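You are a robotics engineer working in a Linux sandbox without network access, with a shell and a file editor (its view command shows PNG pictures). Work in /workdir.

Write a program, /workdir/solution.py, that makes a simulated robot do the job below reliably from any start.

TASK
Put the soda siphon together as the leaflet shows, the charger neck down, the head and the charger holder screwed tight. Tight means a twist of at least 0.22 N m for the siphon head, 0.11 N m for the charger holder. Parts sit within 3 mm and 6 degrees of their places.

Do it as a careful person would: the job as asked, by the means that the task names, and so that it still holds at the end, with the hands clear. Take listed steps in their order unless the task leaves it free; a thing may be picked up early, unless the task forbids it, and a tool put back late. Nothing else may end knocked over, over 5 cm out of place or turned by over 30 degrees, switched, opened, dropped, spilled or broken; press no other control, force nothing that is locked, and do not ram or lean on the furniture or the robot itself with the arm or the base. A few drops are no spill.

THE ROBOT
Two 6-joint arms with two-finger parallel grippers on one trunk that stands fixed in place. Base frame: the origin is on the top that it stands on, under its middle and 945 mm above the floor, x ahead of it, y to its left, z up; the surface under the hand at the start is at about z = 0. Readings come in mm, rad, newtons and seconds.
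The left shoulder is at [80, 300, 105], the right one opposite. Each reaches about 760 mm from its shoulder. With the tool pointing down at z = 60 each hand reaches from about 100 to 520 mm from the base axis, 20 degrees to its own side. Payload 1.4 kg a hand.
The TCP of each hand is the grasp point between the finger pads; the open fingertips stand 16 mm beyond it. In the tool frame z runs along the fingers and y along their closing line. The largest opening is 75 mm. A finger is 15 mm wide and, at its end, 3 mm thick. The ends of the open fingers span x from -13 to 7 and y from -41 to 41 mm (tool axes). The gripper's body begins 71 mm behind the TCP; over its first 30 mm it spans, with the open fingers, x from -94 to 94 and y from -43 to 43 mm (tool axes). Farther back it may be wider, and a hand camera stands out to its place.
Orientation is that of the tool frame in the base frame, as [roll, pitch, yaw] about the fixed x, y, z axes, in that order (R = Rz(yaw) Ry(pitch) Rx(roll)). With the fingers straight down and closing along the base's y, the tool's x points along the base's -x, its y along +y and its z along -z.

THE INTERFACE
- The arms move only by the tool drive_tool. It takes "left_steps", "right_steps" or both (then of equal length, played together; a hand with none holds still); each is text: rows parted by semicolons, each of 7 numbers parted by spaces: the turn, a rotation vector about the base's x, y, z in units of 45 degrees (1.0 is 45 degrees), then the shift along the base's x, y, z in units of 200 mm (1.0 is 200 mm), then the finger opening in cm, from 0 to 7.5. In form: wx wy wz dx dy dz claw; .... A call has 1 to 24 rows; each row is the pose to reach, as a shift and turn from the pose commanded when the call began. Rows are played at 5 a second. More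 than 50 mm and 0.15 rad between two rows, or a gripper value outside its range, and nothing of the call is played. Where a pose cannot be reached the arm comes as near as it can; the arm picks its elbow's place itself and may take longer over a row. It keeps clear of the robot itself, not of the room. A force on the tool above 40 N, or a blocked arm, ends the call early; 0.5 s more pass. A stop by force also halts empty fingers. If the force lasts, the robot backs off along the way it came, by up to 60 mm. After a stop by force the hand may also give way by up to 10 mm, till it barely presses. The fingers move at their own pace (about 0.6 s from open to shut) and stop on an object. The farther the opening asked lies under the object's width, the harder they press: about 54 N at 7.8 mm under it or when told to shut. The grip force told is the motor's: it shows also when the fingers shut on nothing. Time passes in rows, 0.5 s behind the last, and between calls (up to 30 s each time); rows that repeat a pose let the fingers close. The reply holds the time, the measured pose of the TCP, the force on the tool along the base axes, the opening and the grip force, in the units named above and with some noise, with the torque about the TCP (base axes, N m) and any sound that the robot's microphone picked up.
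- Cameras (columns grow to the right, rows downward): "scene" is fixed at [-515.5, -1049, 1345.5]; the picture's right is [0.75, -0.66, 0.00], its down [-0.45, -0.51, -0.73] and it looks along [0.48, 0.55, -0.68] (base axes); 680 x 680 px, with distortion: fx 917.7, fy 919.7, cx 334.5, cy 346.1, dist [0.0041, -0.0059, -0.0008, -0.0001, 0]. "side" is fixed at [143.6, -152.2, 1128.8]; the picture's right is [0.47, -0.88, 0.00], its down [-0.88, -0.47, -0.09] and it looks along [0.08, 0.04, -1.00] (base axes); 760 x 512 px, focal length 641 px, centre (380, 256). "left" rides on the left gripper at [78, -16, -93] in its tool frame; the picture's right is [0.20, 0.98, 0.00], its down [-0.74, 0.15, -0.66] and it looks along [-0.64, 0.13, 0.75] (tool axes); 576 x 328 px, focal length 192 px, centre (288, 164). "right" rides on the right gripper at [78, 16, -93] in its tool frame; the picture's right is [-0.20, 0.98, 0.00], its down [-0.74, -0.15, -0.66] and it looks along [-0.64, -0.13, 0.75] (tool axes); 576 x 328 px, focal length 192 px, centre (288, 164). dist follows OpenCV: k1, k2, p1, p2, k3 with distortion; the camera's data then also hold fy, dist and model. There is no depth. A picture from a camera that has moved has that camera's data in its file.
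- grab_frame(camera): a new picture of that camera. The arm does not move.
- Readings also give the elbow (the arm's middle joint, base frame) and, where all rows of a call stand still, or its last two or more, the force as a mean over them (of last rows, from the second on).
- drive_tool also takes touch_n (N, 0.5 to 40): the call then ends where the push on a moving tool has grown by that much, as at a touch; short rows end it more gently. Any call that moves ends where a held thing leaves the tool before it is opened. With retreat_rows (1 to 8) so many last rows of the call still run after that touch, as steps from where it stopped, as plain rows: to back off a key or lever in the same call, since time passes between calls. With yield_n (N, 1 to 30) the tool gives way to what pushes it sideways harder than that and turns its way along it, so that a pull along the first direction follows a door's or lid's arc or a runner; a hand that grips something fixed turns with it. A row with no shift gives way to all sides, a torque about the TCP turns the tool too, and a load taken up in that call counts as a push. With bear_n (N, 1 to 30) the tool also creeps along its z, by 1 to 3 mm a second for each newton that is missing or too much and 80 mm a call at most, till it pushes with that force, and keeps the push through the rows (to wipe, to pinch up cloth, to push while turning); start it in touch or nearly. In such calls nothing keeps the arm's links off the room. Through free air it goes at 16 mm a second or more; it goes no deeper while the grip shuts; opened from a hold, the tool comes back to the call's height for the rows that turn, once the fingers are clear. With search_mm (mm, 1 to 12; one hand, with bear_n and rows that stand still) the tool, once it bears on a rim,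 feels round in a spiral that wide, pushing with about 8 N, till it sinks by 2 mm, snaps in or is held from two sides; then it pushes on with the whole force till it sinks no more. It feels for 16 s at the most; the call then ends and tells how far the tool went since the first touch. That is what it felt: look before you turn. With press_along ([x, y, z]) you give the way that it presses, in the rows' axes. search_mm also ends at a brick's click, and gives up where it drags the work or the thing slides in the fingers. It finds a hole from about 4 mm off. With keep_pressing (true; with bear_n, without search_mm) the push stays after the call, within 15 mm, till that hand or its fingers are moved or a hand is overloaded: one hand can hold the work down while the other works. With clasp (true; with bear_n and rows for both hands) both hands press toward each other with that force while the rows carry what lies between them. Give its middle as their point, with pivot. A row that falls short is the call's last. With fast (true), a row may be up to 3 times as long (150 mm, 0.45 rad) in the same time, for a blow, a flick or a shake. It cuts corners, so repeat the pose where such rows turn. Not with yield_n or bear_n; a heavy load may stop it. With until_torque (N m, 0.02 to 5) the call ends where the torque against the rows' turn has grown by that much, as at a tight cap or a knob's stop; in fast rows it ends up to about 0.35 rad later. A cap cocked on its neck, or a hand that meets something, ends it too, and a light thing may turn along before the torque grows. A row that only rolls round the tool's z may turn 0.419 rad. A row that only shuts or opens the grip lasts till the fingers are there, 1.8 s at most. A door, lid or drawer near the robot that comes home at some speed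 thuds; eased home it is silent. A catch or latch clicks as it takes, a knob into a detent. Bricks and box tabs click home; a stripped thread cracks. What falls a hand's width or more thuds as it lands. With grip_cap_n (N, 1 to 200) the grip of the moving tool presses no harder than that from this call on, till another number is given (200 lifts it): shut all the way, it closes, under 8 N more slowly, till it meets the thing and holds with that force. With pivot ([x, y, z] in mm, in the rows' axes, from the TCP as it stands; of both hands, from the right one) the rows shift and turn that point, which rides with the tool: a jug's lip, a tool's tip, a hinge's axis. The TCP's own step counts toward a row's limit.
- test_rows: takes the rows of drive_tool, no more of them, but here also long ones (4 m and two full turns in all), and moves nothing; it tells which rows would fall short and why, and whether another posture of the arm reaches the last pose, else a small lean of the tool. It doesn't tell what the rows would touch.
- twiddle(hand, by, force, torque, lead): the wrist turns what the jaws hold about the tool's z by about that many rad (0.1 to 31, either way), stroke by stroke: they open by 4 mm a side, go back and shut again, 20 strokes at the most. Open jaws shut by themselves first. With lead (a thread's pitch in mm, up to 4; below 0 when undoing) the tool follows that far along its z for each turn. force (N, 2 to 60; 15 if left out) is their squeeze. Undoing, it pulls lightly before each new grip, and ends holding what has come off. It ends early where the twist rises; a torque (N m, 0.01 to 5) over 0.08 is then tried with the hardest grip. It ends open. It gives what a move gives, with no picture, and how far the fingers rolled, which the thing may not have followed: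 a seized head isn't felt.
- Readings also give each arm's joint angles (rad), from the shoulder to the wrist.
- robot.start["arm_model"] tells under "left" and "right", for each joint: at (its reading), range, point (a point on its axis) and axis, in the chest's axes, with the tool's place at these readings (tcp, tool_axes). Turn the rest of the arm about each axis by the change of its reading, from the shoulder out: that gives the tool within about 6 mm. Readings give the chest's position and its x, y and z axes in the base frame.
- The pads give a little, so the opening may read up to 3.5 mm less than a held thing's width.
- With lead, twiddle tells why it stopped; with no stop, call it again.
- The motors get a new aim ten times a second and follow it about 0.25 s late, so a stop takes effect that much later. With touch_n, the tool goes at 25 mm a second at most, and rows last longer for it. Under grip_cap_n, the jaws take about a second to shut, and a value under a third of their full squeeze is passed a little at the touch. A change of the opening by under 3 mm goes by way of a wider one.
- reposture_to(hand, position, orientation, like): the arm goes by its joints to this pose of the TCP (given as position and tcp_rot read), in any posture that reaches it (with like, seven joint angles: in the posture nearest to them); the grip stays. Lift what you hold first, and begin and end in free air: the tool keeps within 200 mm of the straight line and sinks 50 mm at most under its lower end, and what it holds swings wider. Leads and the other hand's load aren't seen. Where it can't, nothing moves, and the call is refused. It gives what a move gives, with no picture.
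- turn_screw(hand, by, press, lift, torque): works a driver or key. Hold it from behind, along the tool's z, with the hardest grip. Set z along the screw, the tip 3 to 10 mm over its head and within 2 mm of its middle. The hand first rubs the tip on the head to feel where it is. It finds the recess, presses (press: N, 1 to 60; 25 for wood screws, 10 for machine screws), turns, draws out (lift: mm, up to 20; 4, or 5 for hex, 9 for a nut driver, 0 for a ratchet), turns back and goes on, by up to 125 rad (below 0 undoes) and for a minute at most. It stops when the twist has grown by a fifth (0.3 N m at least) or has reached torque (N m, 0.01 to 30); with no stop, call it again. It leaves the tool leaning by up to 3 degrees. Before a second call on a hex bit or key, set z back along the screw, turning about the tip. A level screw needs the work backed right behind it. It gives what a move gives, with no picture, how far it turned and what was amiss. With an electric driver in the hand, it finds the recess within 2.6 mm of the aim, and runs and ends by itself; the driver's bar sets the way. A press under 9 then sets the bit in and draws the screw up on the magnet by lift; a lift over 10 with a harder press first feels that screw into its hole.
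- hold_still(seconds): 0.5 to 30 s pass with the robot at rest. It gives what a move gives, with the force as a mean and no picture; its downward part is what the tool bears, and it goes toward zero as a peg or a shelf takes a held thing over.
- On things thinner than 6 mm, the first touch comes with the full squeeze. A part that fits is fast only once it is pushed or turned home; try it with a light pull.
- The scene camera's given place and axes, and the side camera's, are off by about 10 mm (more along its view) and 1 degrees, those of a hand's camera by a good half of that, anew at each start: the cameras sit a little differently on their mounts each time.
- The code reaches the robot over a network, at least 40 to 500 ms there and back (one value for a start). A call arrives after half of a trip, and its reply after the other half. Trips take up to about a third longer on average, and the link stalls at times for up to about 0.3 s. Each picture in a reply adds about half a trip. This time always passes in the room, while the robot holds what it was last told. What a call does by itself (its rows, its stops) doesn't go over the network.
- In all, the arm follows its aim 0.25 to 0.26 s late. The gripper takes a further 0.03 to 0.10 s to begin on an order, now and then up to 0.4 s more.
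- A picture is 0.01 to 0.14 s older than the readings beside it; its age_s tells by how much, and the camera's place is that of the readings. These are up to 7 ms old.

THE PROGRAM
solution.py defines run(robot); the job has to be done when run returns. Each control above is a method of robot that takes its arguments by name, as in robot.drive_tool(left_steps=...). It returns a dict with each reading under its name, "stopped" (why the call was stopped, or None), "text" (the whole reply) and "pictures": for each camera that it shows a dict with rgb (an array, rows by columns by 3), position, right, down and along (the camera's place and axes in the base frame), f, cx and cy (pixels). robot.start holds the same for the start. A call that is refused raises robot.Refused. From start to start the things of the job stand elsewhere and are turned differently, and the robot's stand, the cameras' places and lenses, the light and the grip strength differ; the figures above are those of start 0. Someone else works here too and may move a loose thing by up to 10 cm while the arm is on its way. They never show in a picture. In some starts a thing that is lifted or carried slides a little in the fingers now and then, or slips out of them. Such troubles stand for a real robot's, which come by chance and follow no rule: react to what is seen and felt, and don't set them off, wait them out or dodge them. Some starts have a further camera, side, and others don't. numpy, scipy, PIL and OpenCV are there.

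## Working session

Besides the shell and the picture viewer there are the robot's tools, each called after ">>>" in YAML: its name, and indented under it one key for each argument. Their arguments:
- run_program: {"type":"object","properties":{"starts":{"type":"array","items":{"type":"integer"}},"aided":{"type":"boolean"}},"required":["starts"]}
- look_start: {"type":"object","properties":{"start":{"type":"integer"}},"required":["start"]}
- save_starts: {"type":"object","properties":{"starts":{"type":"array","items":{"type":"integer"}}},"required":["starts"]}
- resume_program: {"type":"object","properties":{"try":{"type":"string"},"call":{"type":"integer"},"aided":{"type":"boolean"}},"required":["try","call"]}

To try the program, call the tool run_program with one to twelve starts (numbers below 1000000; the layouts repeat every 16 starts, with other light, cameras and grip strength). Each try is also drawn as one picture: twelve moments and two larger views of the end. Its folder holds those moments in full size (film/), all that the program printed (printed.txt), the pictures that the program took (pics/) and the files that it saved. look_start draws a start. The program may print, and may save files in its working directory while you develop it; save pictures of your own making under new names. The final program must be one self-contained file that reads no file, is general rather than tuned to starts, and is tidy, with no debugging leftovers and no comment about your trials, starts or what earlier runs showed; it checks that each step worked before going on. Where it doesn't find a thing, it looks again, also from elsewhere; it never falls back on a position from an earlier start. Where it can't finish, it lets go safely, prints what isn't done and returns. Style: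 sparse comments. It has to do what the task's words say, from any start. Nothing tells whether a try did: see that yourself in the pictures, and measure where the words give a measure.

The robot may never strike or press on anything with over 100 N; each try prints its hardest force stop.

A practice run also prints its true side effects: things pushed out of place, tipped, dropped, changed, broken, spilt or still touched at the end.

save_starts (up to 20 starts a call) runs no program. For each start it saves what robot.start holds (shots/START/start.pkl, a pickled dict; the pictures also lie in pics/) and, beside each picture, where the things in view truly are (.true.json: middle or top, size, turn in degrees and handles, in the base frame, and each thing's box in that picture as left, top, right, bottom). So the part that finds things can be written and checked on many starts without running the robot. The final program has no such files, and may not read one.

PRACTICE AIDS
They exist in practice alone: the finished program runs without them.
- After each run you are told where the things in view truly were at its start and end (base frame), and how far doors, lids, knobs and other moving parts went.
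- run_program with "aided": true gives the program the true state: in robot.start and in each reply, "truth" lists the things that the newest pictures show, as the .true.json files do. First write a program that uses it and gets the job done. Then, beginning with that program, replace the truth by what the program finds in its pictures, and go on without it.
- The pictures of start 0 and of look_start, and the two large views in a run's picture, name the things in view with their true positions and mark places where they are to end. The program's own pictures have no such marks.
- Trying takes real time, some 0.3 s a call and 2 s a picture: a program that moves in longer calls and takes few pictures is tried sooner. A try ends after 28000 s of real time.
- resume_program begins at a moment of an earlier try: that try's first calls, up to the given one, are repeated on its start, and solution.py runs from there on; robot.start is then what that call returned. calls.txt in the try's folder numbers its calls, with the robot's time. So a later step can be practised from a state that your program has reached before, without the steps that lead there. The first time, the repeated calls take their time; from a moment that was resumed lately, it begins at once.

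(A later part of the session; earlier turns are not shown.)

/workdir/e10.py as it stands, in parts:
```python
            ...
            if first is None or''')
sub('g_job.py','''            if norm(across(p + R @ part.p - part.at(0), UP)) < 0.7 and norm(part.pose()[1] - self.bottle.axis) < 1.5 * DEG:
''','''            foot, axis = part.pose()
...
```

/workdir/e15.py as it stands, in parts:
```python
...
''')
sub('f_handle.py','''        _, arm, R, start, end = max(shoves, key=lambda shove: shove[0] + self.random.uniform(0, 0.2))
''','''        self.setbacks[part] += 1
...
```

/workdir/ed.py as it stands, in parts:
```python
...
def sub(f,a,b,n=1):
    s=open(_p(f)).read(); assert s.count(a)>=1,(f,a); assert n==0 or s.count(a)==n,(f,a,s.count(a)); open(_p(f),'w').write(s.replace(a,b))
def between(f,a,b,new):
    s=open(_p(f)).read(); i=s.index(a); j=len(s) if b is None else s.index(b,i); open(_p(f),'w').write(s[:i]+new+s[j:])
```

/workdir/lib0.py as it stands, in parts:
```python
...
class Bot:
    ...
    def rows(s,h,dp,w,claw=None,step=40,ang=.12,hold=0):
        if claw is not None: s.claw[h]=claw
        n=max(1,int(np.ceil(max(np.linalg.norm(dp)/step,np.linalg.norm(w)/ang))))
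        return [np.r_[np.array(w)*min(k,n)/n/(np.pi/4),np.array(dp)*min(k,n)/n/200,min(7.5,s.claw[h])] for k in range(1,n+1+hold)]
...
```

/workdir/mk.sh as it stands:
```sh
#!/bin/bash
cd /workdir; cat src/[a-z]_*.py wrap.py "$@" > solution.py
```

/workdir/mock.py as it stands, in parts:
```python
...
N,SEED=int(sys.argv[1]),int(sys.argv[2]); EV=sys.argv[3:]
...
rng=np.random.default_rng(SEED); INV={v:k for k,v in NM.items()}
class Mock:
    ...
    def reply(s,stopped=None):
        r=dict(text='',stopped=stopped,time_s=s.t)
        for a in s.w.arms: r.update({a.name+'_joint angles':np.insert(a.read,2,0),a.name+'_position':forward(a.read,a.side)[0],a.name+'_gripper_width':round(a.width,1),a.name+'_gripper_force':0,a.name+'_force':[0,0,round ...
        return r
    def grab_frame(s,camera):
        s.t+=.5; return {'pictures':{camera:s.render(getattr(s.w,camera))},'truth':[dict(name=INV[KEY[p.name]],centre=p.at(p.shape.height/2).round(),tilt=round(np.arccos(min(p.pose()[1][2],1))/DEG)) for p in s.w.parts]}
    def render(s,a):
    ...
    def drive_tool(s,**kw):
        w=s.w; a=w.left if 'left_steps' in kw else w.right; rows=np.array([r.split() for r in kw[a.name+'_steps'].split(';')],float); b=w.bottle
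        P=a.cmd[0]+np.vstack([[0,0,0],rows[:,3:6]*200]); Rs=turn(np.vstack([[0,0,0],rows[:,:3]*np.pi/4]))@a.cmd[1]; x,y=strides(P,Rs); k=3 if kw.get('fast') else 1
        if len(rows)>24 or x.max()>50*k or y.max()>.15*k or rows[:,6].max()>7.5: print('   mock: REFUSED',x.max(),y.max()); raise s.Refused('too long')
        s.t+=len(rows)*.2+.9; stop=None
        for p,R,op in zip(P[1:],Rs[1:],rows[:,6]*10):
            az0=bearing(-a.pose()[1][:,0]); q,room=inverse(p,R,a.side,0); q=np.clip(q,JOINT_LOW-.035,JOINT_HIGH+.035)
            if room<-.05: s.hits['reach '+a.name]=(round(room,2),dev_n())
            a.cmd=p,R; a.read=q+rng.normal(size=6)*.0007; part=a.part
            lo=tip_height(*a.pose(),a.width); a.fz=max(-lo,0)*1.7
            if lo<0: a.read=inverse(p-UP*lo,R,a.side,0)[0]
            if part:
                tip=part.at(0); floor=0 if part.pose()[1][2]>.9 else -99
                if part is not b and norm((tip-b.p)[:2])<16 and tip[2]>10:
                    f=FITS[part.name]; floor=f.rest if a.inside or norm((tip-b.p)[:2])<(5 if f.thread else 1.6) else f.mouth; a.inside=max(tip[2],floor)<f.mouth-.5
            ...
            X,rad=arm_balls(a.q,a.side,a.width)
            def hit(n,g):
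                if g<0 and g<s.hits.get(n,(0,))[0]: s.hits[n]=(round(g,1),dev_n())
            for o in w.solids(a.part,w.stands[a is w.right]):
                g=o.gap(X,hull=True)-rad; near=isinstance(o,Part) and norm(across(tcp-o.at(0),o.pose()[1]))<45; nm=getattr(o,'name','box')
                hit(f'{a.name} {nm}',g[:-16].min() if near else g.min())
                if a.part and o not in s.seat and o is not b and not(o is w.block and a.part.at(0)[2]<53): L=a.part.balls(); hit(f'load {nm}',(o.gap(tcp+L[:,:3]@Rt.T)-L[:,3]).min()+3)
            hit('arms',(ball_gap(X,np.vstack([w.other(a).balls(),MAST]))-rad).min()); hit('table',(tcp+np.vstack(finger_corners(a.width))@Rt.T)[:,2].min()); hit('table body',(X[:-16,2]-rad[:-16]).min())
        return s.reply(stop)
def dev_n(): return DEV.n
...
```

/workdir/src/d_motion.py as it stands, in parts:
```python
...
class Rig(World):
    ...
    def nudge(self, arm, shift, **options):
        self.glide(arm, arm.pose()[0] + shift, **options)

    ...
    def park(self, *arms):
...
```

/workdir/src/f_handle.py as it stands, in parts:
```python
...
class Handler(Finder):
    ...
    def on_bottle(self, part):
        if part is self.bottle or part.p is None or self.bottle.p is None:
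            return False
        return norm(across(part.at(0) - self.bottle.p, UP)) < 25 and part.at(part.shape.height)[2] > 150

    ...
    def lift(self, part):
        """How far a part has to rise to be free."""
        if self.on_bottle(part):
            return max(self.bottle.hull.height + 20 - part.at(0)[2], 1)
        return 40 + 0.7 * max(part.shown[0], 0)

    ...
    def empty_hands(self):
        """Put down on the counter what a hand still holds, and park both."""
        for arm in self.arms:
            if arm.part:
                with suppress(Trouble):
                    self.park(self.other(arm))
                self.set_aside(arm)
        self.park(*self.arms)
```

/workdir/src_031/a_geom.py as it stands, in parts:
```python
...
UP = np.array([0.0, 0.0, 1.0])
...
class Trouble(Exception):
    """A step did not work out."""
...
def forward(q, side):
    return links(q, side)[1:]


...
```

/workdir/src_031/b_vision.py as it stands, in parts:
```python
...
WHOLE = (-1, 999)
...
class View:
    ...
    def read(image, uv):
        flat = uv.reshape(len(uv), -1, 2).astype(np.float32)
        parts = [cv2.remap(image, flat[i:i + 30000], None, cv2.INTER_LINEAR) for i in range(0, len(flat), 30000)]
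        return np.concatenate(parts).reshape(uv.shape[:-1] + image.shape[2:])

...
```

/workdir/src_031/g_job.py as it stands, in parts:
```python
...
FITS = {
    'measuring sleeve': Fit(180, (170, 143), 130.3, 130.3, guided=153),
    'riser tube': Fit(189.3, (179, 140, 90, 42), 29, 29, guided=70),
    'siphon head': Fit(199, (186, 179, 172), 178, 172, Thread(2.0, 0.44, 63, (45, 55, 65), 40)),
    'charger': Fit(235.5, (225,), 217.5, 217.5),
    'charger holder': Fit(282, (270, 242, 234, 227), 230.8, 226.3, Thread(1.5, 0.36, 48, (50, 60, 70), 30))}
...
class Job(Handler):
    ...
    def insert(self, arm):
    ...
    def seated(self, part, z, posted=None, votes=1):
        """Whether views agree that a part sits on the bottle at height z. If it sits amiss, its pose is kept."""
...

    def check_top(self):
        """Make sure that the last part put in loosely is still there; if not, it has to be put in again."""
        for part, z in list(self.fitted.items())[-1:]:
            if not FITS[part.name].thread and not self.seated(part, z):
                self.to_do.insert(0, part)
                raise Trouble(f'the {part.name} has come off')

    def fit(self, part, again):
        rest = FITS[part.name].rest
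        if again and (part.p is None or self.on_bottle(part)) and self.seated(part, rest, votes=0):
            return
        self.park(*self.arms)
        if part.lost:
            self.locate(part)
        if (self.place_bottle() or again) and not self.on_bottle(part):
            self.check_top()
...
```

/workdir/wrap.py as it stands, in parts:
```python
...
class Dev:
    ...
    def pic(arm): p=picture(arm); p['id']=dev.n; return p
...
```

```bash
cd /workdir && python3 - <<'EOF'
s=open('mock.py').read()
a="        for p,R,op in zip(P[1:],Rs[1:],rows[:,6]*10):\n"
if 'fuzz' not in s:
    s=s.replace(a,"""        if 'fuzz' in s.ev and rng.uniform()<(.05 if a.part else .012): n=int(rng.integers(1,len(rows)+1)); rows=rows[:n]; stop=f'force {dev_n()}'
"""+a).replace("        return s.reply(stop)","        if stop: a.cmd=forward(a.read,a.side)\n        return s.reply(stop)")
    open('mock.py','w').write(s)
EOF
./mk.sh; export OMP_NUM_THREADS=1; (for n in 2 3 4 6 7 8; do timeout 1500 python3 mock.py $n 51 fuzz; done > v/f0.txt 2>&1 &) ; (for n in 9 10 11 12 13 15; do timeout 1500 python3 mock.py $n 52 fuzz; done > v/f1.txt 2>&1 &); sleep 570; cat v/f0.txt v/f1.txt | grep -v "force [0-9]*\.$\|maxrss" | cut -c1-330
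```

```text
2 51 ['fuzz'] seated 5 {'siphon head': 0.51, 'charger holder': np.float64(0.43)} hits {'table': (np.float64(-0.2), 194)} sim 988 calls 641 cpu 146 unused ['fuzz']
        mock: lying riser tube [412.  79.   9.] 90
        mock: lying riser tube [294. 159.   9.] 90
        mock: lying riser tube [333. 120.   9.] 90
3 51 ['fuzz'] seated 5 {'siphon head': 0.51, 'charger holder': np.float64(0.41)} hits {} sim 624 calls 391 cpu 81 unused ['fuzz']
4 51 ['fuzz'] seated 5 {'siphon head': np.float64(0.46), 'charger holder': np.float64(0.42)} hits {'table': (np.float64(-0.1), 268)} sim 668 calls 425 cpu 56 unused ['fuzz']
        mock: lying charger [130. 157.   9.] 45
6 51 ['fuzz'] seated 3 {'siphon head': np.float64(0.41)} hits {'load box': (np.float64(-10.7), 120), 'left siphon head': (np.float64(-7.7), 872), 'right siphon head': (np.float64(-4.9), 422)} sim 2842 calls 1373 cpu 149 unused ['fuzz']
     Working on the siphon head: the siphon head is nowhere to be seen.
     Working on the siphon head: the siphon head is nowhere to be seen.
     Working on the siphon head: the siphon head is nowhere to be seen.
     Working on the siphon head: the siphon head is nowhere to be seen.
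     Working on the siphon head: the siphon head is nowhere to be seen.
     Working on the siphon head: the siphon head is nowhere to be seen.
     Working on the siphon head: the siphon head is nowhere to be seen.
     Working on the siphon head: the siphon head is nowhere to be seen.
     Not done: siphon head, charger, charger holder.
7 51 ['fuzz'] seated 5 {'siphon head': np.float64(0.46), 'charger holder': np.float64(0.44)} hits {} sim 587 calls 373 cpu 42 unused ['fuzz']
8 51 ['fuzz'] seated 5 {'siphon head': 0.51, 'charger holder': np.float64(0.45)} hits {} sim 679 calls 436 cpu 43 unused ['fuzz']
9 52 ['fuzz'] seated 5 {'siphon head': 0.51, 'charger holder': np.float64(0.36)} hits {'table': (np.float64(-1.3), 128)} sim 3544 calls 1795 cpu 321 unused ['fuzz']
        mock: lying riser tube [294. 198.   9.] 240
     Working on the riser tube: the riser tube is not where it was.
        mock: lying riser tube [252. 118.   9.] 90
        mock: lying riser tube [293. 239.   9.] -134
     Working on the charger holder: the charger holder is nowhere to be seen.
     Working on the charger holder: the charger holder is nowhere to be seen.
     Working on the charger holder: the charger holder is nowhere to be seen.
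     Working on the charger holder: the charger holder is nowhere to be seen.
     Working on the charger holder: the charger holder is nowhere to be seen.
     Working on the charger holder: the charger holder is nowhere to be seen.
     Working on the charger holder: the charger holder is nowhere to be seen.
     Working on the charger holder: the charger holder is nowhere to be seen.
     Not done: charger holder.
10 52 ['fuzz'] seated 5 {'siphon head': np.float64(0.47), 'charger holder': np.float64(0.38)} hits {'table': (np.float64(-3.1), 91)} sim 936 calls 603 cpu 61 unused ['fuzz']
        mock: lying riser tube [ 292. -158.    9.] -90
11 52 ['fuzz'] seated 5 {'siphon head': np.float64(0.49), 'charger holder': np.float64(0.45)} hits {'table': (np.float64(-4.5), 174)} sim 1092 calls 710 cpu 76 unused ['fuzz']
        mock: lying riser tube [172.  78.   9.] 90
        mock: lying riser tube [214.  -2.   9.] 135
        mock: lying riser tube [213. -42.   9.] 134
        mock: lying riser tube [ 333. -123.    9.] 135
12 52 ['fuzz'] seated 5 {'siphon head': 0.51, 'charger holder': np.float64(0.43)} hits {'table': (np.float64(-3.2), 315)} sim 1166 calls 753 cpu 77 unused ['fuzz']
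        mock: lying riser tube [412. 118.   9.] 45
        mock: lying riser tube [333.  79.   9.] -135
        mock: lying riser tube [212. 281.   9.] 90
        mock: lying riser tube [414. 119.   9.] -135
        mock: lying riser tube [254. 201.   9.] 90
        mock: lying riser tube [254. 200.   9.] 90
        mock: lying riser tube [133. 159.   9.] 45
```

```bash
cd /workdir && n=$(grep -n "nowhere" runs/m6_51/dev.txt | head -1 | cut -d: -f1); head -$n runs/m6_51/dev.txt | grep -v "drive" | tail -62 | cut -c1-175 | head -48; echo; echo ======; n=$(grep -n "nowhere" runs/m9_52/dev.txt | head -1 | cut -d: -f1); head -$n runs/m9_52/dev.txt | grep -v "drive\|<< find" | tail -32 | cut -c1-175
```

```text
[148 21s]    see l head True q0.70 n156 sh [ 0.2 -0.2 -0.1] rot [0.3 0.2 0. ] est [299.8 -41.  208.9] [-0. -0.] true [302. -42. 209.] 0 s0.3
[148 22s]    see l bottle True q0.80 n31 sh [-0.1 -0.  -0. ] rot [ 0.1 -0.   0. ] est [299.8 -40.8  90. ] [-0. -0.] true [302. -42.  90.] 0 s0.2
[149 22s]    see r bottle True q0.65 n127 sh [-0.5 -0.4  0.7] rot [ 0.3 -0.1  0. ] est [299.8 -40.8  90. ] [-0. -0.] true [302. -42.  90.] 0 s0.6
[149 22s]    see r head True q0.88 n98 sh [-0.2 -0.1  0.1] rot [ 0.1 -0.2  0. ] est [299.8 -41.  208.9] [-0.1  0. ] true [302. -42. 209.] 0 s0.2
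[149 22s] OFFSET [ 0.1 -0.1] h 177.2 [-0.  0.]
[149 22s] << lower True
[149 22s] >> let_go left t=206
[152 22s] << let_go head
[152 22s] >> seated head 178 right t=211
[153 22s]    see l bottle False q0.00 n10 sh [ 0.5 -0.5  1.1] rot [-0.1  0.1  0. ] est [299.8 -40.8  90. ] [-0. -0.] true [302. -42.  90.] 0 s-1.0
[153 22s]    see l bottle False q0.00 n10 sh [ 0.6 -0.6  0.9] rot [-0.1  0.1  0. ] est [299.8 -40.8  90. ] [-0. -0.] true [302. -42.  90.] 0 s-1.0
[153 22s]    see l head True q0.70 n155 sh [ 0.7 -0.6  0.8] rot [-0.7 -0.5 -0. ] est [300.1 -41.1 210.2] [-0.3  0.4] true [302. -42. 210.] 0 s0.4
[154 22s]    see r bottle True q0.64 n129 sh [-0.6 -0.4  0.7] rot [ 0.3 -0.1 -0. ] est [299.8 -40.8  90. ] [-0. -0.] true [302. -42.  90.] 0 s0.6
[154 22s]    see r head True q0.88 n102 sh [-0.4 -0.  -0.5] rot [0.5 0.4 0. ] est [300.  -40.9 209.7] [0. 0.] true [302. -42. 210.] 0 s0.5
[154 22s] SEAT siphon head dz -0.1 top off [ 0.3 -0. ] lean [0.1 0. ]
[154 22s] << seated True
[154 22s] >> tighten head t=211
[156 22s] >> approach left bottle 122/90 az-82 t=218
[159 23s]    see l bottle True q0.76 n213 sh [-1.6  3.9 -2.3] rot [-0.   0.6  0. ] est [298.9 -38.5  90. ] [ 0. -0.] true [302. -42.  90.] 0 s1.0
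[161 23s]    see l bottle True q0.74 n271 sh [-0.6  1.5 -0.8] rot [-0.1  0.1 -0. ] est [298.6 -37.9  90. ] [ 0. -0.] true [302. -42.  90.] 0 s0.5
[163 23s]    see l bottle True q0.76 n235 sh [-0.3  0.8 -0.8] rot [-0.2  0.1  0. ] est [298.5 -37.6  90. ] [0. 0.] true [302. -42.  90.] 0 s0.5
[165 23s]    see l bottle True q0.74 n190 sh [-0.1  0.4 -0.5] rot [-0.3 -0.   0. ] est [298.5 -37.6  90. ] [0.  0.1] true [302. -42.  90.] 0 s0.4
[165 23s] >> approach right bottle 241/55 az100 t=230
[168 23s]    see r bottle True q0.59 n114 sh [ 3.9 -5.3 -0.1] rot [ 0.6  0.4 -0. ] est [300.9 -39.5  90. ] [ 0.2 -0.1] true [302. -42.  90.] 0 s1.2
[170 23s]    see r bottle True q0.73 n134 sh [-0.1 -1.7  0.4] rot [ 0.3  0.1 -0. ] est [300.9 -40.3  90. ] [ 0.2 -0.1] true [302. -42.  90.] 0 s0.5
[172 24s]    see r bottle True q0.74 n156 sh [-0.1 -0.9  0. ] rot [-0.   0.1  0. ] est [300.8 -40.6  90. ] [ 0.2 -0.1] true [302. -42.  90.] 0 s0.3
[175 24s]    see r bottle True q0.73 n156 sh [ 0.4 -1.2 -0.3] rot [0.2 0.1 0. ] est [301. -41.  90.] [ 0.2 -0.2] true [302. -42.  90.] 0 s0.4
[178 24s]    see r bottle True q0.73 n158 sh [ 0.2 -0.8 -0.2] rot [-0.   0.1  0. ] est [301.1 -41.2  90. ] [ 0.2 -0.2] true [302. -42.  90.] 0 s0.2
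[181 24s]    see r bottle True q0.73 n160 sh [ 0.1 -0.5 -0.3] rot [-0.1  0.1  0. ] est [301.1 -41.3  90. ] [ 0.2 -0.2] true [302. -42.  90.] 0 s0.2
[184 24s]    see r bottle True q0.73 n158 sh [ 0.  -0.4 -0.2] rot [ 0.2  0.1 -0. ] est [301.1 -41.4  90. ] [ 0.3 -0.2] true [302. -42.  90.] 0 s0.2
[187 24s]    see r bottle True q0.74 n158 sh [ 0.  -0.2 -0.2] rot [-0.1  0.1 -0. ] est [301.1 -41.4  90. ] [ 0.3 -0.2] true [302. -42.  90.] 0 s0.1
[190 25s]    see r bottle True q0.75 n160 sh [-0.  -0.3 -0.2] rot [-0.  0.  0.] est [301.1 -41.5  90. ] [ 0.3 -0.2] true [302. -42.  90.] 0 s0.1
[193 25s]    see r bottle True q0.76 n160 sh [-0.  -0.2 -0.2] rot [ 0.1  0.  -0. ] est [301.1 -41.5  90. ] [ 0.3 -0.2] true [302. -42.  90.] 0 s0.1
[196 25s]    see r bottle True q0.75 n160 sh [-0.  -0.1 -0.2] rot [-0.  0. -0.] est [301.1 -41.5  90. ] [ 0.3 -0.2] true [302. -42.  90.] 0 s0.1
[199 25s]    see r bottle True q0.75 n160 sh [-0.  -0.1 -0.2] rot [ 0.   0.1 -0. ] est [301.  -41.5  90. ] [ 0.3 -0.2] true [302. -42.  90.] 0 s0.1
[202 25s]    see r bottle True q0.76 n160 sh [-0.  -0.1 -0.2] rot [0. 0. 0.] est [301.  -41.5  90. ] [ 0.3 -0.2] true [302. -42.  90.] 0 s0.1
[205 25s]    see r bottle True q0.75 n164 sh [-0.  -0.1 -0.1] rot [-0.1  0.1 -0. ] est [301.  -41.6  90. ] [ 0.3 -0.2] true [302. -42.  90.] 0 s0.1
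[205 25s] >> snug right head (0.99,0.96,1.74,-0.07) t=322
[216 25s] >> seated head 172 t=338
[217 25s] TROUBLE travel force 216
[217 25s] >> mount head True t=342
[220 26s] >> seated head 178 t=349
[222 26s]    see l bottle True q0.60 n182 sh [-0.   0.9  0.5] rot [-0.4 -0.3  0. ] est [300.8 -41.1  90. ] [ 0.2 -0.2] true [302. -42.  90.] 0 s0.5
[222 26s]    see l head True q0.86 n106 sh [-0.7  1.  -6.4] rot [0. 0. 0.] est [301.4 -41.8 203.9] [ 0.3 -0.2] true [302. -42. 204.] 0 s1.3
[225 27s]    see r bottle True q0.57 n182 sh [-0.9  0.9  1.3] rot [ 0.4 -0.3 -0. ] est [301.2 -41.8  90. ] [ 0.1 -0.2] true [302. -42.  90.] 0 s0.5
[225 27s]    see r head True q0.87 n106 sh [-0.6  0.1 -6.1] rot [-0.3  0.   0. ] est [301.4 -42.3 204.2] [0.2 0.1] true [302. -42. 204.] 0 s1.2
[225 27s] << seated False
[226 27s] >> locate head t=362

======
[549 127s] >> mount holder True t=827
[556 128s] >> tighten holder t=840
[556 128s] >> approach left bottle 122/90 az-22 t=840
[559 129s]    see l bottle True q0.81 n251 sh [-4.6  1.7 -1.7] rot [ 0.  -0.2 -0. ] est [312.7  22.2  90.3] [ 0.2 -0.1] true [317.  21.  90.] 0 s0.9
[561 129s]    see l bottle True q0.82 n265 sh [-1.7  0.5 -1.6] rot [-0.1 -0.3  0. ] est [312.1  22.3  90.3] [ 0.2 -0.1] true [317.  21.  90.] 0 s0.7
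[563 129s]    see l bottle True q0.72 n217 sh [-0.9  0.3 -0.9] rot [-0.1 -0.3  0. ] est [311.8  22.4  90.2] [ 0.1 -0. ] true [317.  21.  90.] 0 s0.5
[565 129s]    see l bottle True q0.72 n177 sh [-0.4  0.1 -0.3] rot [-0.1 -0.2  0. ] est [311.7  22.4  90.2] [ 0.1 -0. ] true [317.  21.  90.] 0 s0.3
[565 129s] >> approach right bottle 278/60 az100 t=852
[568 130s]    see r bottle True q0.88 n97 sh [ 5.  -2.3  0.1] rot [0.1 0.2 0. ] est [314.5  21.9  90.2] [ 0.3 -0.1] true [317.  21.  90.] 0 s1.0
[570 130s]    see r bottle True q0.81 n130 sh [ 0.2 -1.  -0. ] rot [ 0.2  0.  -0. ] est [314.5  21.6  90.2] [ 0.3 -0.1] true [317.  21.  90.] 0 s0.3
[572 130s]    see r bottle True q0.83 n160 sh [ 0.  -0.5 -0.1] rot [ 0.1 -0.   0. ] est [314.5  21.5  90.2] [ 0.3 -0.1] true [317.  21.  90.] 0 s0.2
[575 130s]    see r bottle True q0.84 n161 sh [ 1.  -0.9 -0.3] rot [-0.  -0.1  0. ] est [314.8  21.2  90.2] [ 0.3 -0.1] true [317.  21.  90.] 0 s0.3
[578 131s]    see r bottle True q0.85 n161 sh [ 0.7 -0.6 -0.3] rot [ 0. -0. -0.] est [315.   21.1  90.2] [ 0.3 -0.1] true [317.  21.  90.] 0 s0.2
[581 131s]    see r bottle True q0.84 n162 sh [ 0.5 -0.5 -0.3] rot [ 0. -0.  0.] est [315.1  21.   90.2] [ 0.3 -0.1] true [317.  21.  90.] 0 s0.2
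[584 131s]    see r bottle True q0.84 n160 sh [ 0.4 -0.3 -0.3] rot [-0.2 -0.   0. ] est [315.2  20.9  90.2] [ 0.3 -0.1] true [317.  21.  90.] 0 s0.2
[587 132s]    see r bottle True q0.85 n158 sh [ 0.3 -0.2 -0.3] rot [-0. -0. -0.] est [315.3  20.9  90.2] [ 0.2 -0.1] true [317.  21.  90.] 0 s0.2
[590 132s]    see r bottle True q0.84 n161 sh [ 0.3 -0.2 -0.3] rot [-0.1 -0.  -0. ] est [315.3  20.8  90.2] [ 0.2 -0.1] true [317.  21.  90.] 0 s0.1
[593 132s]    see r bottle True q0.83 n157 sh [ 0.2 -0.1 -0.3] rot [ 0. -0. -0.] est [315.3  20.8  90.1] [ 0.2 -0.1] true [317.  21.  90.] 0 s0.1
[596 132s]    see r bottle True q0.83 n163 sh [ 0.2 -0.2 -0.3] rot [-0.1 -0.   0. ] est [315.4  20.7  90.1] [ 0.2 -0.1] true [317.  21.  90.] 0 s0.1
[599 133s]    see r bottle True q0.83 n162 sh [ 0.2 -0.1 -0.3] rot [ 0.  0. -0.] est [315.4  20.7  90.1] [ 0.2 -0.1] true [317.  21.  90.] 0 s0.1
[599 133s] >> snug right holder (0.81,1.05,1.75,0.14) t=926
[609 133s] >> seated holder 226.30 t=941
[610 133s] TROUBLE travel force 609
[610 133s] >> mount holder True t=944
[612 134s] >> seated holder 230.80 t=950
[614 134s]    see l bottle True q0.63 n222 sh [-1.   0.8  1.6] rot [-0.3  0.   0. ] est [315.1  21.2  90.2] [ 0.3 -0.1] true [317.  21.  90.] 0 s0.5
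[614 135s]    see l holder True q0.95 n72 sh [-0.6  1.5 -4.4] rot [0.3 0.3 0. ] est [316.   20.7 259.4] [ 0.4 -0.4] true [317.  21. 259.] 0 s0.9
[617 136s]    see r bottle True q0.65 n223 sh [-0.6  0.4  1.1] rot [ 0.2 -0.2 -0. ] est [315.2  20.7  90.3] [ 0.2 -0.1] true [317.  21.  90.] 0 s0.3
[617 136s]    see r holder True q0.95 n72 sh [-0.4  0.2 -4.9] rot [-0.1 -0.   0. ] est [315.8  20.3 259. ] [0.2 0. ] true [317.  21. 259.] 0 s1.0
[617 136s] << seated False
[618 136s] >> locate holder t=962
[720 158s] TROUBLE locate the charger holder is nowhere to be seen
```

```bash
cd /workdir && pkill -f mock.py; sleep 1; pkill -f mock.py; cat > e16.py <<'EOF'
exec(open('ed.py').read())
between('g_job.py','    def check_top(self):','        self.park(*self.arms)\n        if part.lost:','''    def check_top(self):
        """Make sure that the last part put in loosely is still there; if not, it has to be put in again."""
        for part, z in list(self.fitted.items())[-1:]:
            if not FITS[part.name].thread:
                self.to_do.insert(0, part)
                if not self.seated(part, z):
                    raise Trouble(f'the {part.name} has come off')
                self.to_do.remove(part)

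    def fit(self, part, again):
        rest, home = FITS[part.name].rest, FITS[part.name].home
        if again and part.p is None or self.on_bottle(part):
            if any(self.seated(part, z, votes=0) for z in sorted({home, rest})):
                return
''')
sub('f_handle.py','''        if self.on_bottle(part):
            self.nudge(arm, self.lift(part) * UP, step=10)
''','''        if self.on_bottle(part) or part.shown != WHOLE:
            self.nudge(arm, self.lift(part) * UP, step=10)
            part.shown = WHOLE
''')
EOF
python3 e16.py; ./mk.sh; cat > fz.sh <<'EOF'
#!/bin/bash
# fz.sh OUT SEED layouts...
export OMP_NUM_THREADS=1; out=$1; seed=$2; shift 2
for n in "$@"; do
  ev=$(python3 -c "
import random; random.seed($seed*100+$n)
E=['drop:'+p for p in 'sleeve riser head charger holder bottle'.split()]+['slide:'+p for p in 'sleeve riser head charger holder'.split()]+['move:'+p for p in 'sleeve head holder bottle'.split()]
print(' '.join(random.sample(E,$NEV)))")
  timeout 1500 python3 mock.py $n $seed fuzz $ev
done > $out 2>&1
EOF
chmod +x fz.sh; (NEV=0 ./fz.sh v/f0.txt 51 6 13 14 15 0 1 5 9 10 11 &); (NEV=3 ./fz.sh v/f1.txt 53 0 1 2 3 4 5 6 7 8 9 &); sleep 575; cat v/f0.txt v/f1.txt | grep -v "force [0-9]*\.$\|maxrss\|mock:" | sed 's/np.float64//g' | cut -c1-300
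```

```text
6 51 ['fuzz'] seated 5 {'siphon head': (0.47), 'charger holder': (0.44)} hits {'load box': ((-10.7), 120), 'table': ((-2.2), 381), 'right stand': ((-15.6), 289)} sim 1009 calls 646 cpu 70 unused ['fuzz']
13 51 ['fuzz'] seated 5 {'siphon head': (0.51), 'charger holder': (0.41)} hits {'table': ((-2.2), 486)} sim 1076 calls 706 cpu 93 unused ['fuzz']
14 51 ['fuzz'] seated 5 {'siphon head': 0.51, 'charger holder': (0.39)} hits {'table': ((-1.8), 159)} sim 779 calls 496 cpu 60 unused ['fuzz']
15 51 ['fuzz'] seated 5 {'siphon head': 0.51, 'charger holder': (0.46)} hits {'table': ((-3.4), 143)} sim 961 calls 620 cpu 75 unused ['fuzz']
0 51 ['fuzz'] seated 5 {'siphon head': 0.51, 'charger holder': (0.5)} hits {'table': ((-3.3), 127)} sim 975 calls 612 cpu 84 unused ['fuzz']
1 51 ['fuzz'] seated 5 {'siphon head': (0.47), 'charger holder': (0.42)} hits {'table': ((-3.9), 120)} sim 766 calls 487 cpu 62 unused ['fuzz']
5 51 ['fuzz'] seated 5 {'siphon head': (0.5), 'charger holder': (0.42)} hits {'table': ((-1.5), 108), 'load box': ((-14.6), 179)} sim 736 calls 461 cpu 59 unused ['fuzz']
9 51 ['fuzz'] seated 5 {'siphon head': 0.51, 'charger holder': (0.44)} hits {} sim 712 calls 463 cpu 55 unused ['fuzz']
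0 53 ['fuzz', 'drop:riser', 'move:head', 'slide:charger'] seated 5 {'siphon head': (0.48), 'charger holder': (0.43)} hits {'table': ((-0.8), 146)} sim 967 calls 596 cpu 83 unused ['fuzz']
     Working on the riser tube: stopped in row 3: the held thing left the tool.
     Working on the riser tube: the riser tube is not where it was.
     Working on the siphon head: the siphon head is not where it was.
1 53 ['fuzz', 'slide:riser', 'slide:holder', 'drop:riser'] seated 5 {'siphon head': (0.45), 'charger holder': (0.45)} hits {'table': ((-1.8), 181)} sim 780 calls 497 cpu 64 unused ['fuzz']
     Working on the riser tube: the riser tube slipped out of the right hand.
2 53 ['fuzz', 'slide:head', 'move:bottle', 'slide:riser'] seated 5 {'siphon head': 0.51, 'charger holder': (0.4)} hits {'table': ((-2.5), 190)} sim 1248 calls 803 cpu 98 unused ['fuzz']
3 53 ['fuzz', 'drop:bottle', 'slide:riser', 'drop:holder'] seated 5 {'siphon head': (0.44), 'charger holder': 0.51} hits {'table': ((-3.3), 324), 'unheld': 480} sim 871 calls 548 cpu 64 unused ['fuzz', 'drop:bottle']
     Working on the charger holder: the charger holder slipped out of the right hand.
4 53 ['fuzz', 'slide:holder', 'drop:sleeve', 'slide:sleeve'] seated 5 {'siphon head': 0.51, 'charger holder': (0.34)} hits {'table': ((-1.0), 77)} sim 869 calls 556 cpu 69 unused ['fuzz']
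     Working on the measuring sleeve: the measuring sleeve slipped out of the left hand.
5 53 ['fuzz', 'move:head', 'slide:sleeve', 'drop:holder'] seated 5 {'siphon head': (0.51), 'charger holder': (0.42)} hits {'load stand': ((-7.2), 219), 'load box': ((-25.3), 219), 'table': ((-0.9), 440)} sim 1055 calls 639 cpu 84 unused ['fuzz']
     Working on the siphon head: the siphon head is not where it was.
     Working on the charger holder: the charger holder slipped out of the left hand.
6 53 ['fuzz', 'drop:riser', 'move:bottle', 'drop:holder'] seated 5 {'siphon head': 0.51, 'charger holder': (0.4)} hits {'table': ((-0.2), 392), 'load box': ((-8.7), 222), 'unheld': 491} sim 940 calls 569 cpu 66 unused ['fuzz']
     Working on the riser tube: stopped in row 3: the held thing left the tool.
     Working on the riser tube: the riser tube is not where it was.
     Working on the charger holder: the charger holder slipped out of the right hand.
```

```bash
cd /workdir && show(){ echo "== $1 $2"; awk -v a=$(($2-$3)) -v b=$(($2+1)) '{n=substr($1,2)+0} n>=a&&n<=b' runs/$1/dev.txt | grep -v "   see" | cut -c1-135; }; show m6_51 120 4; show m6_51 289 5; show m5_51 179 4; show m5_53 219 4; show m3_53 480 6
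```

```text
== m6_51 120
[117 23s] drive l 6 d [ -1.1 -19.7 -38.4] w0  P [ 124.5 -160.6   91.5] F [0. 0. 0.] Tz 0.01 0.07 g 52.8 0  
[119 23s] drive l 3 d [ -0.3 -10.2 -20.2] w0  P [ 124.6 -170.3   70.4] F [0. 0. 0.] Tz 0.02 -0.03 g 52.8 0  
[121 23s] drive l 2 d [0. 0. 0.] w0 {'grip_cap_n': 40} P [ 123.9 -170.6   70.6] F [0. 0. 0.] Tz 0.04 -0.04 g 23.6 0  
== m6_51 289
[285 39s] drive r 2 d [ -0.1   0.1 -12.2] w0  P [ 189.1 -221.4    7.1] F [0.  0.  5.7] Tz 0.04 0.02 g 16.8 0  
[286 39s] drive r 1 d [ 0.1  0.1 -2.3] w0  P [ 189.2 -221.4    7. ] F [0.  0.  9.5] Tz 0.06 -0.05 g 16.8 0  
[287 39s] drive r 2 d [-0.  -0.   5.6] w0  P [ 189.2 -221.4    7.2] F [0.  0.  0.3] Tz -0.04 -0.03 g 16.8 0  
[287 39s] >> let_go right t=462
[288 39s] drive r 1 d [-0.  -0.   0.2] w0  P [ 189.2 -221.4    7.2] F [0. 0. 0.] Tz -0.03 -0.06 g 16.8 0  
[289 39s] drive r 2 d [0. 0. 0.] w0  P [ 189.2 -221.4    7.2] F [0. 0. 0.] Tz 0.0 0.06 g 46.0 0  
[290 39s] drive r 3 d [-31.3  28.1  27.8] w1  P [ 158.1 -193.7   35. ] F [0. 0. 0.] Tz -0.05 -0.01 g 46.0 0  
[290 39s] << let_go charger
== m5_51 179
[176 33s] drive l 6 d [-10.5 -19.4 -37.4] w0  P [  68.7 -153.7   90.8] F [0. 0. 0.] Tz -0.04 -0.04 g 52.8 0  
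[178 33s] drive l 3 d [ -4.4  -9.5 -19.9] w0  P [  64.4 -162.9   70.3] F [0. 0. 0.] Tz -0.02 0.03 g 52.8 0  
[180 34s] drive l 2 d [0. 0. 0.] w0 {'grip_cap_n': 40} P [  63.9 -163.1   71. ] F [0. 0. 0.] Tz -0.01 0.03 g 23.6 0  
== m5_53 219
[216 45s] drive l 6 d [-11.3 -20.6 -35.5] w0  P [  16.  -210.6   82.1] F [0. 0. 0.] Tz 0.06 0.03 g 52.8 0  
[218 45s] drive l 3 d [ -6.8 -11.4 -17.2] w0  P [   9.3 -222.4   65.1] F [0. 0. 0.] Tz 0.1 -0.01 g 52.8 0  
[220 45s] drive l 2 d [0. 0. 0.] w0 {'grip_cap_n': 40} P [   9.  -222.4   65.6] F [0. 0. 0.] Tz 0.03 0.02 g 23.6 0  
== m3_53 480
[474 59s] drive r 8 d [-0.3 -1.2  1.2] w88 {'fast': True} P [296.  -21.9 285.3] F [0. 0. 0.] Tz 0.04 -0.07 g 61.4 0  
[476 59s] drive r 16 d [ 0.3  1.1 -1.4] w88 {'grip_cap_n': 30} P [296.3 -21.6 285.1] F [0. 0. 0.] Tz -0.11 0.0 g 32.2 0 STOP force 475 
[476 59s] TROUBLE tighten force 475
[476 59s] >> mount holder True t=731
[477 59s] drive l 1 d [-0.2  0.  -0.3] w0  P [290.6 -12.7 121. ] F [0. 0. 0.] Tz 0.02 0.03 g 56.8 0  
[478 59s] drive l 2 d [0. 0. 0.] w0  P [290.2 -13.2 121.6] F [0. 0. 0.] Tz -0.03 0.05 g 75.0 0  
[479 59s] drive l 3 d [-39.3  22.4  23.9] w0  P [250.9   9.1 145.5] F [0. 0. 0.] Tz -0.01 -0.02 g 75.0 0  
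[480 59s] drive r 1 d [0. 0. 0.] w0  P [296.5 -21.8 285.4] F [0. 0. 0.] Tz -0.01 -0.03 g 32.2 0  
[481 59s] drive r 2 d [0. 0. 0.] w0  P [296.1 -21.6 285.6] F [0. 0. 0.] Tz 0.04 -0.02 g 61.4 0  
```

```bash
cd /workdir && python3 - <<'EOF'
s=open('mock.py').read()
a="        s.t+=.5; return {'pictures':{camera:s.render(getattr(s.w,camera))},"
if 'blind' not in s:
    s=s.replace(a,"""        pic=s.render(getattr(s.w,camera))
        if 'blind' in s.ev:
            s.dark=rng.uniform()<(.6 if getattr(s,'dark',0) else .06)
            if s.dark and DEV.n>36: pic['rgb']=np.clip(rng.normal(size=pic['rgb'].shape)*1.5+(170,150,125),0,255).astype(np.uint8)
        s.t+=.5; return {'pictures':{camera:pic},""")
    open('mock.py','w').write(s)
EOF
sleep 200; cat v/f0.txt v/f1.txt | grep "seated\|Not done\|Trace\|Error" | sed 's/np.float64//g' | cut -c1-200 | awk '{print}' | grep -v "seated 5"; grep -c "seated 5" v/f0.txt v/f1.txt; pgrep -f mock.py; sed 's/ fuzz \$ev/ blind $ev/' fz.sh > fb.sh; chmod +x fb.sh; (NEV=0 ./fb.sh v/g0.txt 61 0 1 2 3 4 5 6 7 8 9 10 11 &); (NEV=2 ./fb.sh v/g1.txt 62 15 14 13 12 11 10 9 8 7 6 5 4 &); sleep 370
```

```text
v/f0.txt:10
v/f1.txt:9
6060
6061
```

```bash
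cd /workdir && sleep 570; cat v/g0.txt v/g1.txt | grep -v "maxrss\|mock:" | sed 's/np.float64//g; s/Working on the //; s/ sim .*//' | uniq -c | cut -c5-220
```

```text
  1 0 61 ['blind'] seated 5 {'siphon head': 0.51, 'charger holder': (0.47)} hits {}
  1      measuring sleeve: the measuring sleeve does not sit right.
  3      measuring sleeve: the measuring sleeve is nowhere to be seen.
  1      siphon head: the siphon head is not where it was.
  1 1 61 ['blind'] seated 5 {'siphon head': (0.5), 'charger holder': (0.45)} hits {}
  1 2 61 ['blind'] seated 5 {'siphon head': (0.5), 'charger holder': (0.42)} hits {'right siphon head': ((-4.3), 375), 'right charger': ((-13.1), 382), 'right charger holder': ((-20.8), 382)}
  1      charger holder: the bottle is not where it was.
  1      charger holder: the bottle is nowhere to be seen.
  1 3 61 ['blind'] seated 5 {'siphon head': (0.48), 'charger holder': (0.41)} hits {}
  1 4 61 ['blind'] seated 5 {'siphon head': (0.49), 'charger holder': (0.44)} hits {}
  1      measuring sleeve: the measuring sleeve is not where it was.
  1      charger holder: the charger holder does not sit right.
  1 5 61 ['blind'] seated 5 {'siphon head': 0.51, 'charger holder': (0.39)} hits {'load box': ((-16.5), 148)}
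  1      charger: the charger does not sit right.
  1      charger holder: the charger holder is not where it was.
  1      charger holder: the bottle is not where it was.
  1 6 61 ['blind'] seated 5 {'siphon head': (0.49), 'charger holder': (0.43)} hits {'load box': ((-10.3), 151), 'left siphon head': ((-6.2), 362), 'right siphon head': ((-12.0), 348)}
  1      siphon head: the siphon head is not where it was.
  1      siphon head: the siphon head is not screwed home.
  1      siphon head: the siphon head is nowhere to be seen.
  1 7 61 ['blind'] seated 5 {'siphon head': 0.51, 'charger holder': (0.36)} hits {}
  1 8 61 ['blind'] seated 5 {'siphon head': (0.48), 'charger holder': (0.45)} hits {}
  1      measuring sleeve: the measuring sleeve is not where it was.
  1      siphon head: the bottle is not where it was.
  1      siphon head: the bottle is nowhere to be seen.
  1 9 61 ['blind'] seated 5 {'siphon head': 0.51, 'charger holder': (0.46)} hits {}
  1      riser tube: the riser tube is not where it was.
  2      charger holder: the bottle is not where it was.
  1 15 62 ['blind', 'slide:head', 'drop:holder'] seated 5 {'siphon head': (0.46), 'charger holder': (0.45)} hits {}
  1      charger holder: the charger holder slipped out of the right hand.
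  1 14 62 ['blind', 'drop:bottle', 'move:sleeve'] seated 5 {'siphon head': (0.51), 'charger holder': (0.37)} hits {}
  1      measuring sleeve: the bottle slipped out of the left hand.
  1      measuring sleeve: the bottle is not where it was.
  1      measuring sleeve: the measuring sleeve is not where it was.
  1 13 62 ['blind', 'drop:head', 'slide:charger'] seated 5 {'siphon head': (0.43), 'charger holder': (0.49)} hits {}
  1      siphon head: the siphon head slipped out of the left hand.
  1 12 62 ['blind', 'drop:riser', 'drop:holder'] seated 5 {'siphon head': (0.44), 'charger holder': (0.42)} hits {'table': ((-0.4), 402)}
  1      riser tube: the riser tube slipped out of the left hand.
  1      charger holder: the charger holder slipped out of the left hand.
  1      charger holder: the charger holder did not stay where it was put.
  1 11 62 ['blind', 'drop:charger', 'drop:holder'] seated 5 {'siphon head': (0.5), 'charger holder': (0.47)} hits {'table': ((-1.1), 279)}
  1      charger: the charger slipped out of the left hand.
  1      charger holder: the charger holder slipped out of the left hand.
  1 10 62 ['blind', 'drop:riser', 'drop:charger'] seated 5 {'siphon head': (0.45), 'charger holder': (0.44)} hits {'table': ((-0.2), 107)}
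  1      riser tube: stopped in row 3: the held thing left the tool.
  1      riser tube: the riser tube is not where it was.
  1      charger: the charger slipped out of the right hand.
  1 9 62 ['blind', 'slide:holder', 'drop:sleeve'] seated 5 {'siphon head': (0.48), 'charger holder': (0.45)} hits {'table': ((-0.1), 65)}
  1      measuring sleeve: the measuring sleeve slipped out of the left hand.
  1      measuring sleeve: the measuring sleeve does not sit right.
  1      charger holder: the charger holder is not where it was.
  1      charger holder: the bottle is not where it was.
  1 8 62 ['blind', 'slide:holder', 'slide:riser'] seated 5 {'siphon head': 0.51, 'charger holder': (0.42)} hits {'table': ((-2.6), 107)}
  1      riser tube: the bottle is not seen where it should be.
  1      riser tube: the riser tube did not stay where it was put.
  1 7 62 ['blind', 'slide:head', 'drop:holder'] seated 5 {'siphon head': (0.51), 'charger holder': (0.39)} hits {}
  1      charger holder: stopped in row 3: the held thing left the tool.
  1      charger holder: the charger holder is not where it was.
  1 6 62 ['blind', 'move:holder', 'slide:riser'] seated 5 {'siphon head': (0.47), 'charger holder': (0.4)} hits {'load box': ((-10.4), 118)}
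  1      charger holder: the charger holder is not where it was.
  1 5 62 ['blind', 'drop:bottle', 'slide:holder'] seated 5 {'siphon head': (0.48), 'charger holder': (0.43)} hits {'load box': ((-15.7), 155)}
  1      measuring sleeve: stopped in row 3: the held thing left the tool.
  1      siphon head: the bottle is not where it was.
  1 4 62 ['blind', 'drop:riser', 'drop:charger'] seated 5 {'siphon head': 0.51, 'charger holder': (0.41)} hits {'table': ((-1.2), 371)}
  1      riser tube: the riser tube slipped out of the left hand.
  1      riser tube: the riser tube is not where it was.
  1      riser tube: the measuring sleeve has come off.
  1      riser tube: the riser tube did not stay where it was put.
  1      charger: the charger slipped out of the left hand.
  1      charger: the charger is not where it was.
```

```bash
cd /workdir && pkill -f mock.py; ls; wc -l src/*.py; cat mk.sh; diff -rq src src_030
```

```text
__pycache__
a1.py
a2.py
a3.py
a4.py
a5.py
b1.pkl
b1.py
b2.py
b3.py
b4.py
b4_0.pkl
b4_1.pkl
b5.py
b6.py
b7.py
b7.sh
b8.py
b9.py
b9_0.pkl
b9_1.pkl
ba.pkl
bench
bn.py
c1.py
c2.py
c3.py
c4.py
c5.py
c6.py
cal.py
crop.py
dev.py
e1.py
e10.py
e11.py
e12.py
e13.py
e14.py
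e15.py
e16.py
e2.py
e3.py
e9.py
ed.py
fake.py
fb.py
fb.sh
fb.txt
final_020.py
final_030.py
fing.pkl
fz.sh
gt.py
harvest.py
k1.py
k2.py
k2_0.pkl
k2_1.pkl
k3.py
k4.py
k5.py
k6.py
k7.py
k8.py
k9.py
kin.py
ld.py
lead.py
lg.sh
lib0.py
mc.py
mc2.py
mc3.py
mk.sh
mock.py
nm.sh
ovm.py
ovs.py
p1.py
pics
probe.py
pv.py
rows.pkl
rp.py
rp2.py
rt.py
runs
s1.py
s2.py
s3.py
s4.py
s5.py
s6.py
s7.py
sheet.py
shots
show.py
snap.py
sol016.py
sol018.py
sol019.py
sol029.py
sol031.py
solution.py
src
src_016
src_018
src_020
src_030
src_031
start0
sv.py
t1.py
t10.py
t11.py
t2.py
t3.py
t4.py
t5.py
t6.py
t7.py
t8.py
t9.py
tr.py
tw.py
tw2.py
u1.py
u2.py
u3.py
v
vis0.py
wrap.py
x0.py
x1.py
x10.py
x11.py
x2.py
x3.py
x4.py
x5.py
x6.py
x7.py
x7n.py
x8.py
x9.py
   208 src/a_geom.py
   380 src/b_vision.py
   294 src/c_world.py
   252 src/d_motion.py
   188 src/e_search.py
   373 src/f_handle.py
   410 src/g_job.py
  2105 total
#!/bin/bash
cd /workdir; cat src/[a-z]_*.py wrap.py "$@" > solution.py
Files src/b_vision.py and src_030/b_vision.py differ
Files src/c_world.py and src_030/c_world.py differ
Files src/d_motion.py and src_030/d_motion.py differ
Files src/f_handle.py and src_030/f_handle.py differ
Files src/g_job.py and src_030/g_job.py differ
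```

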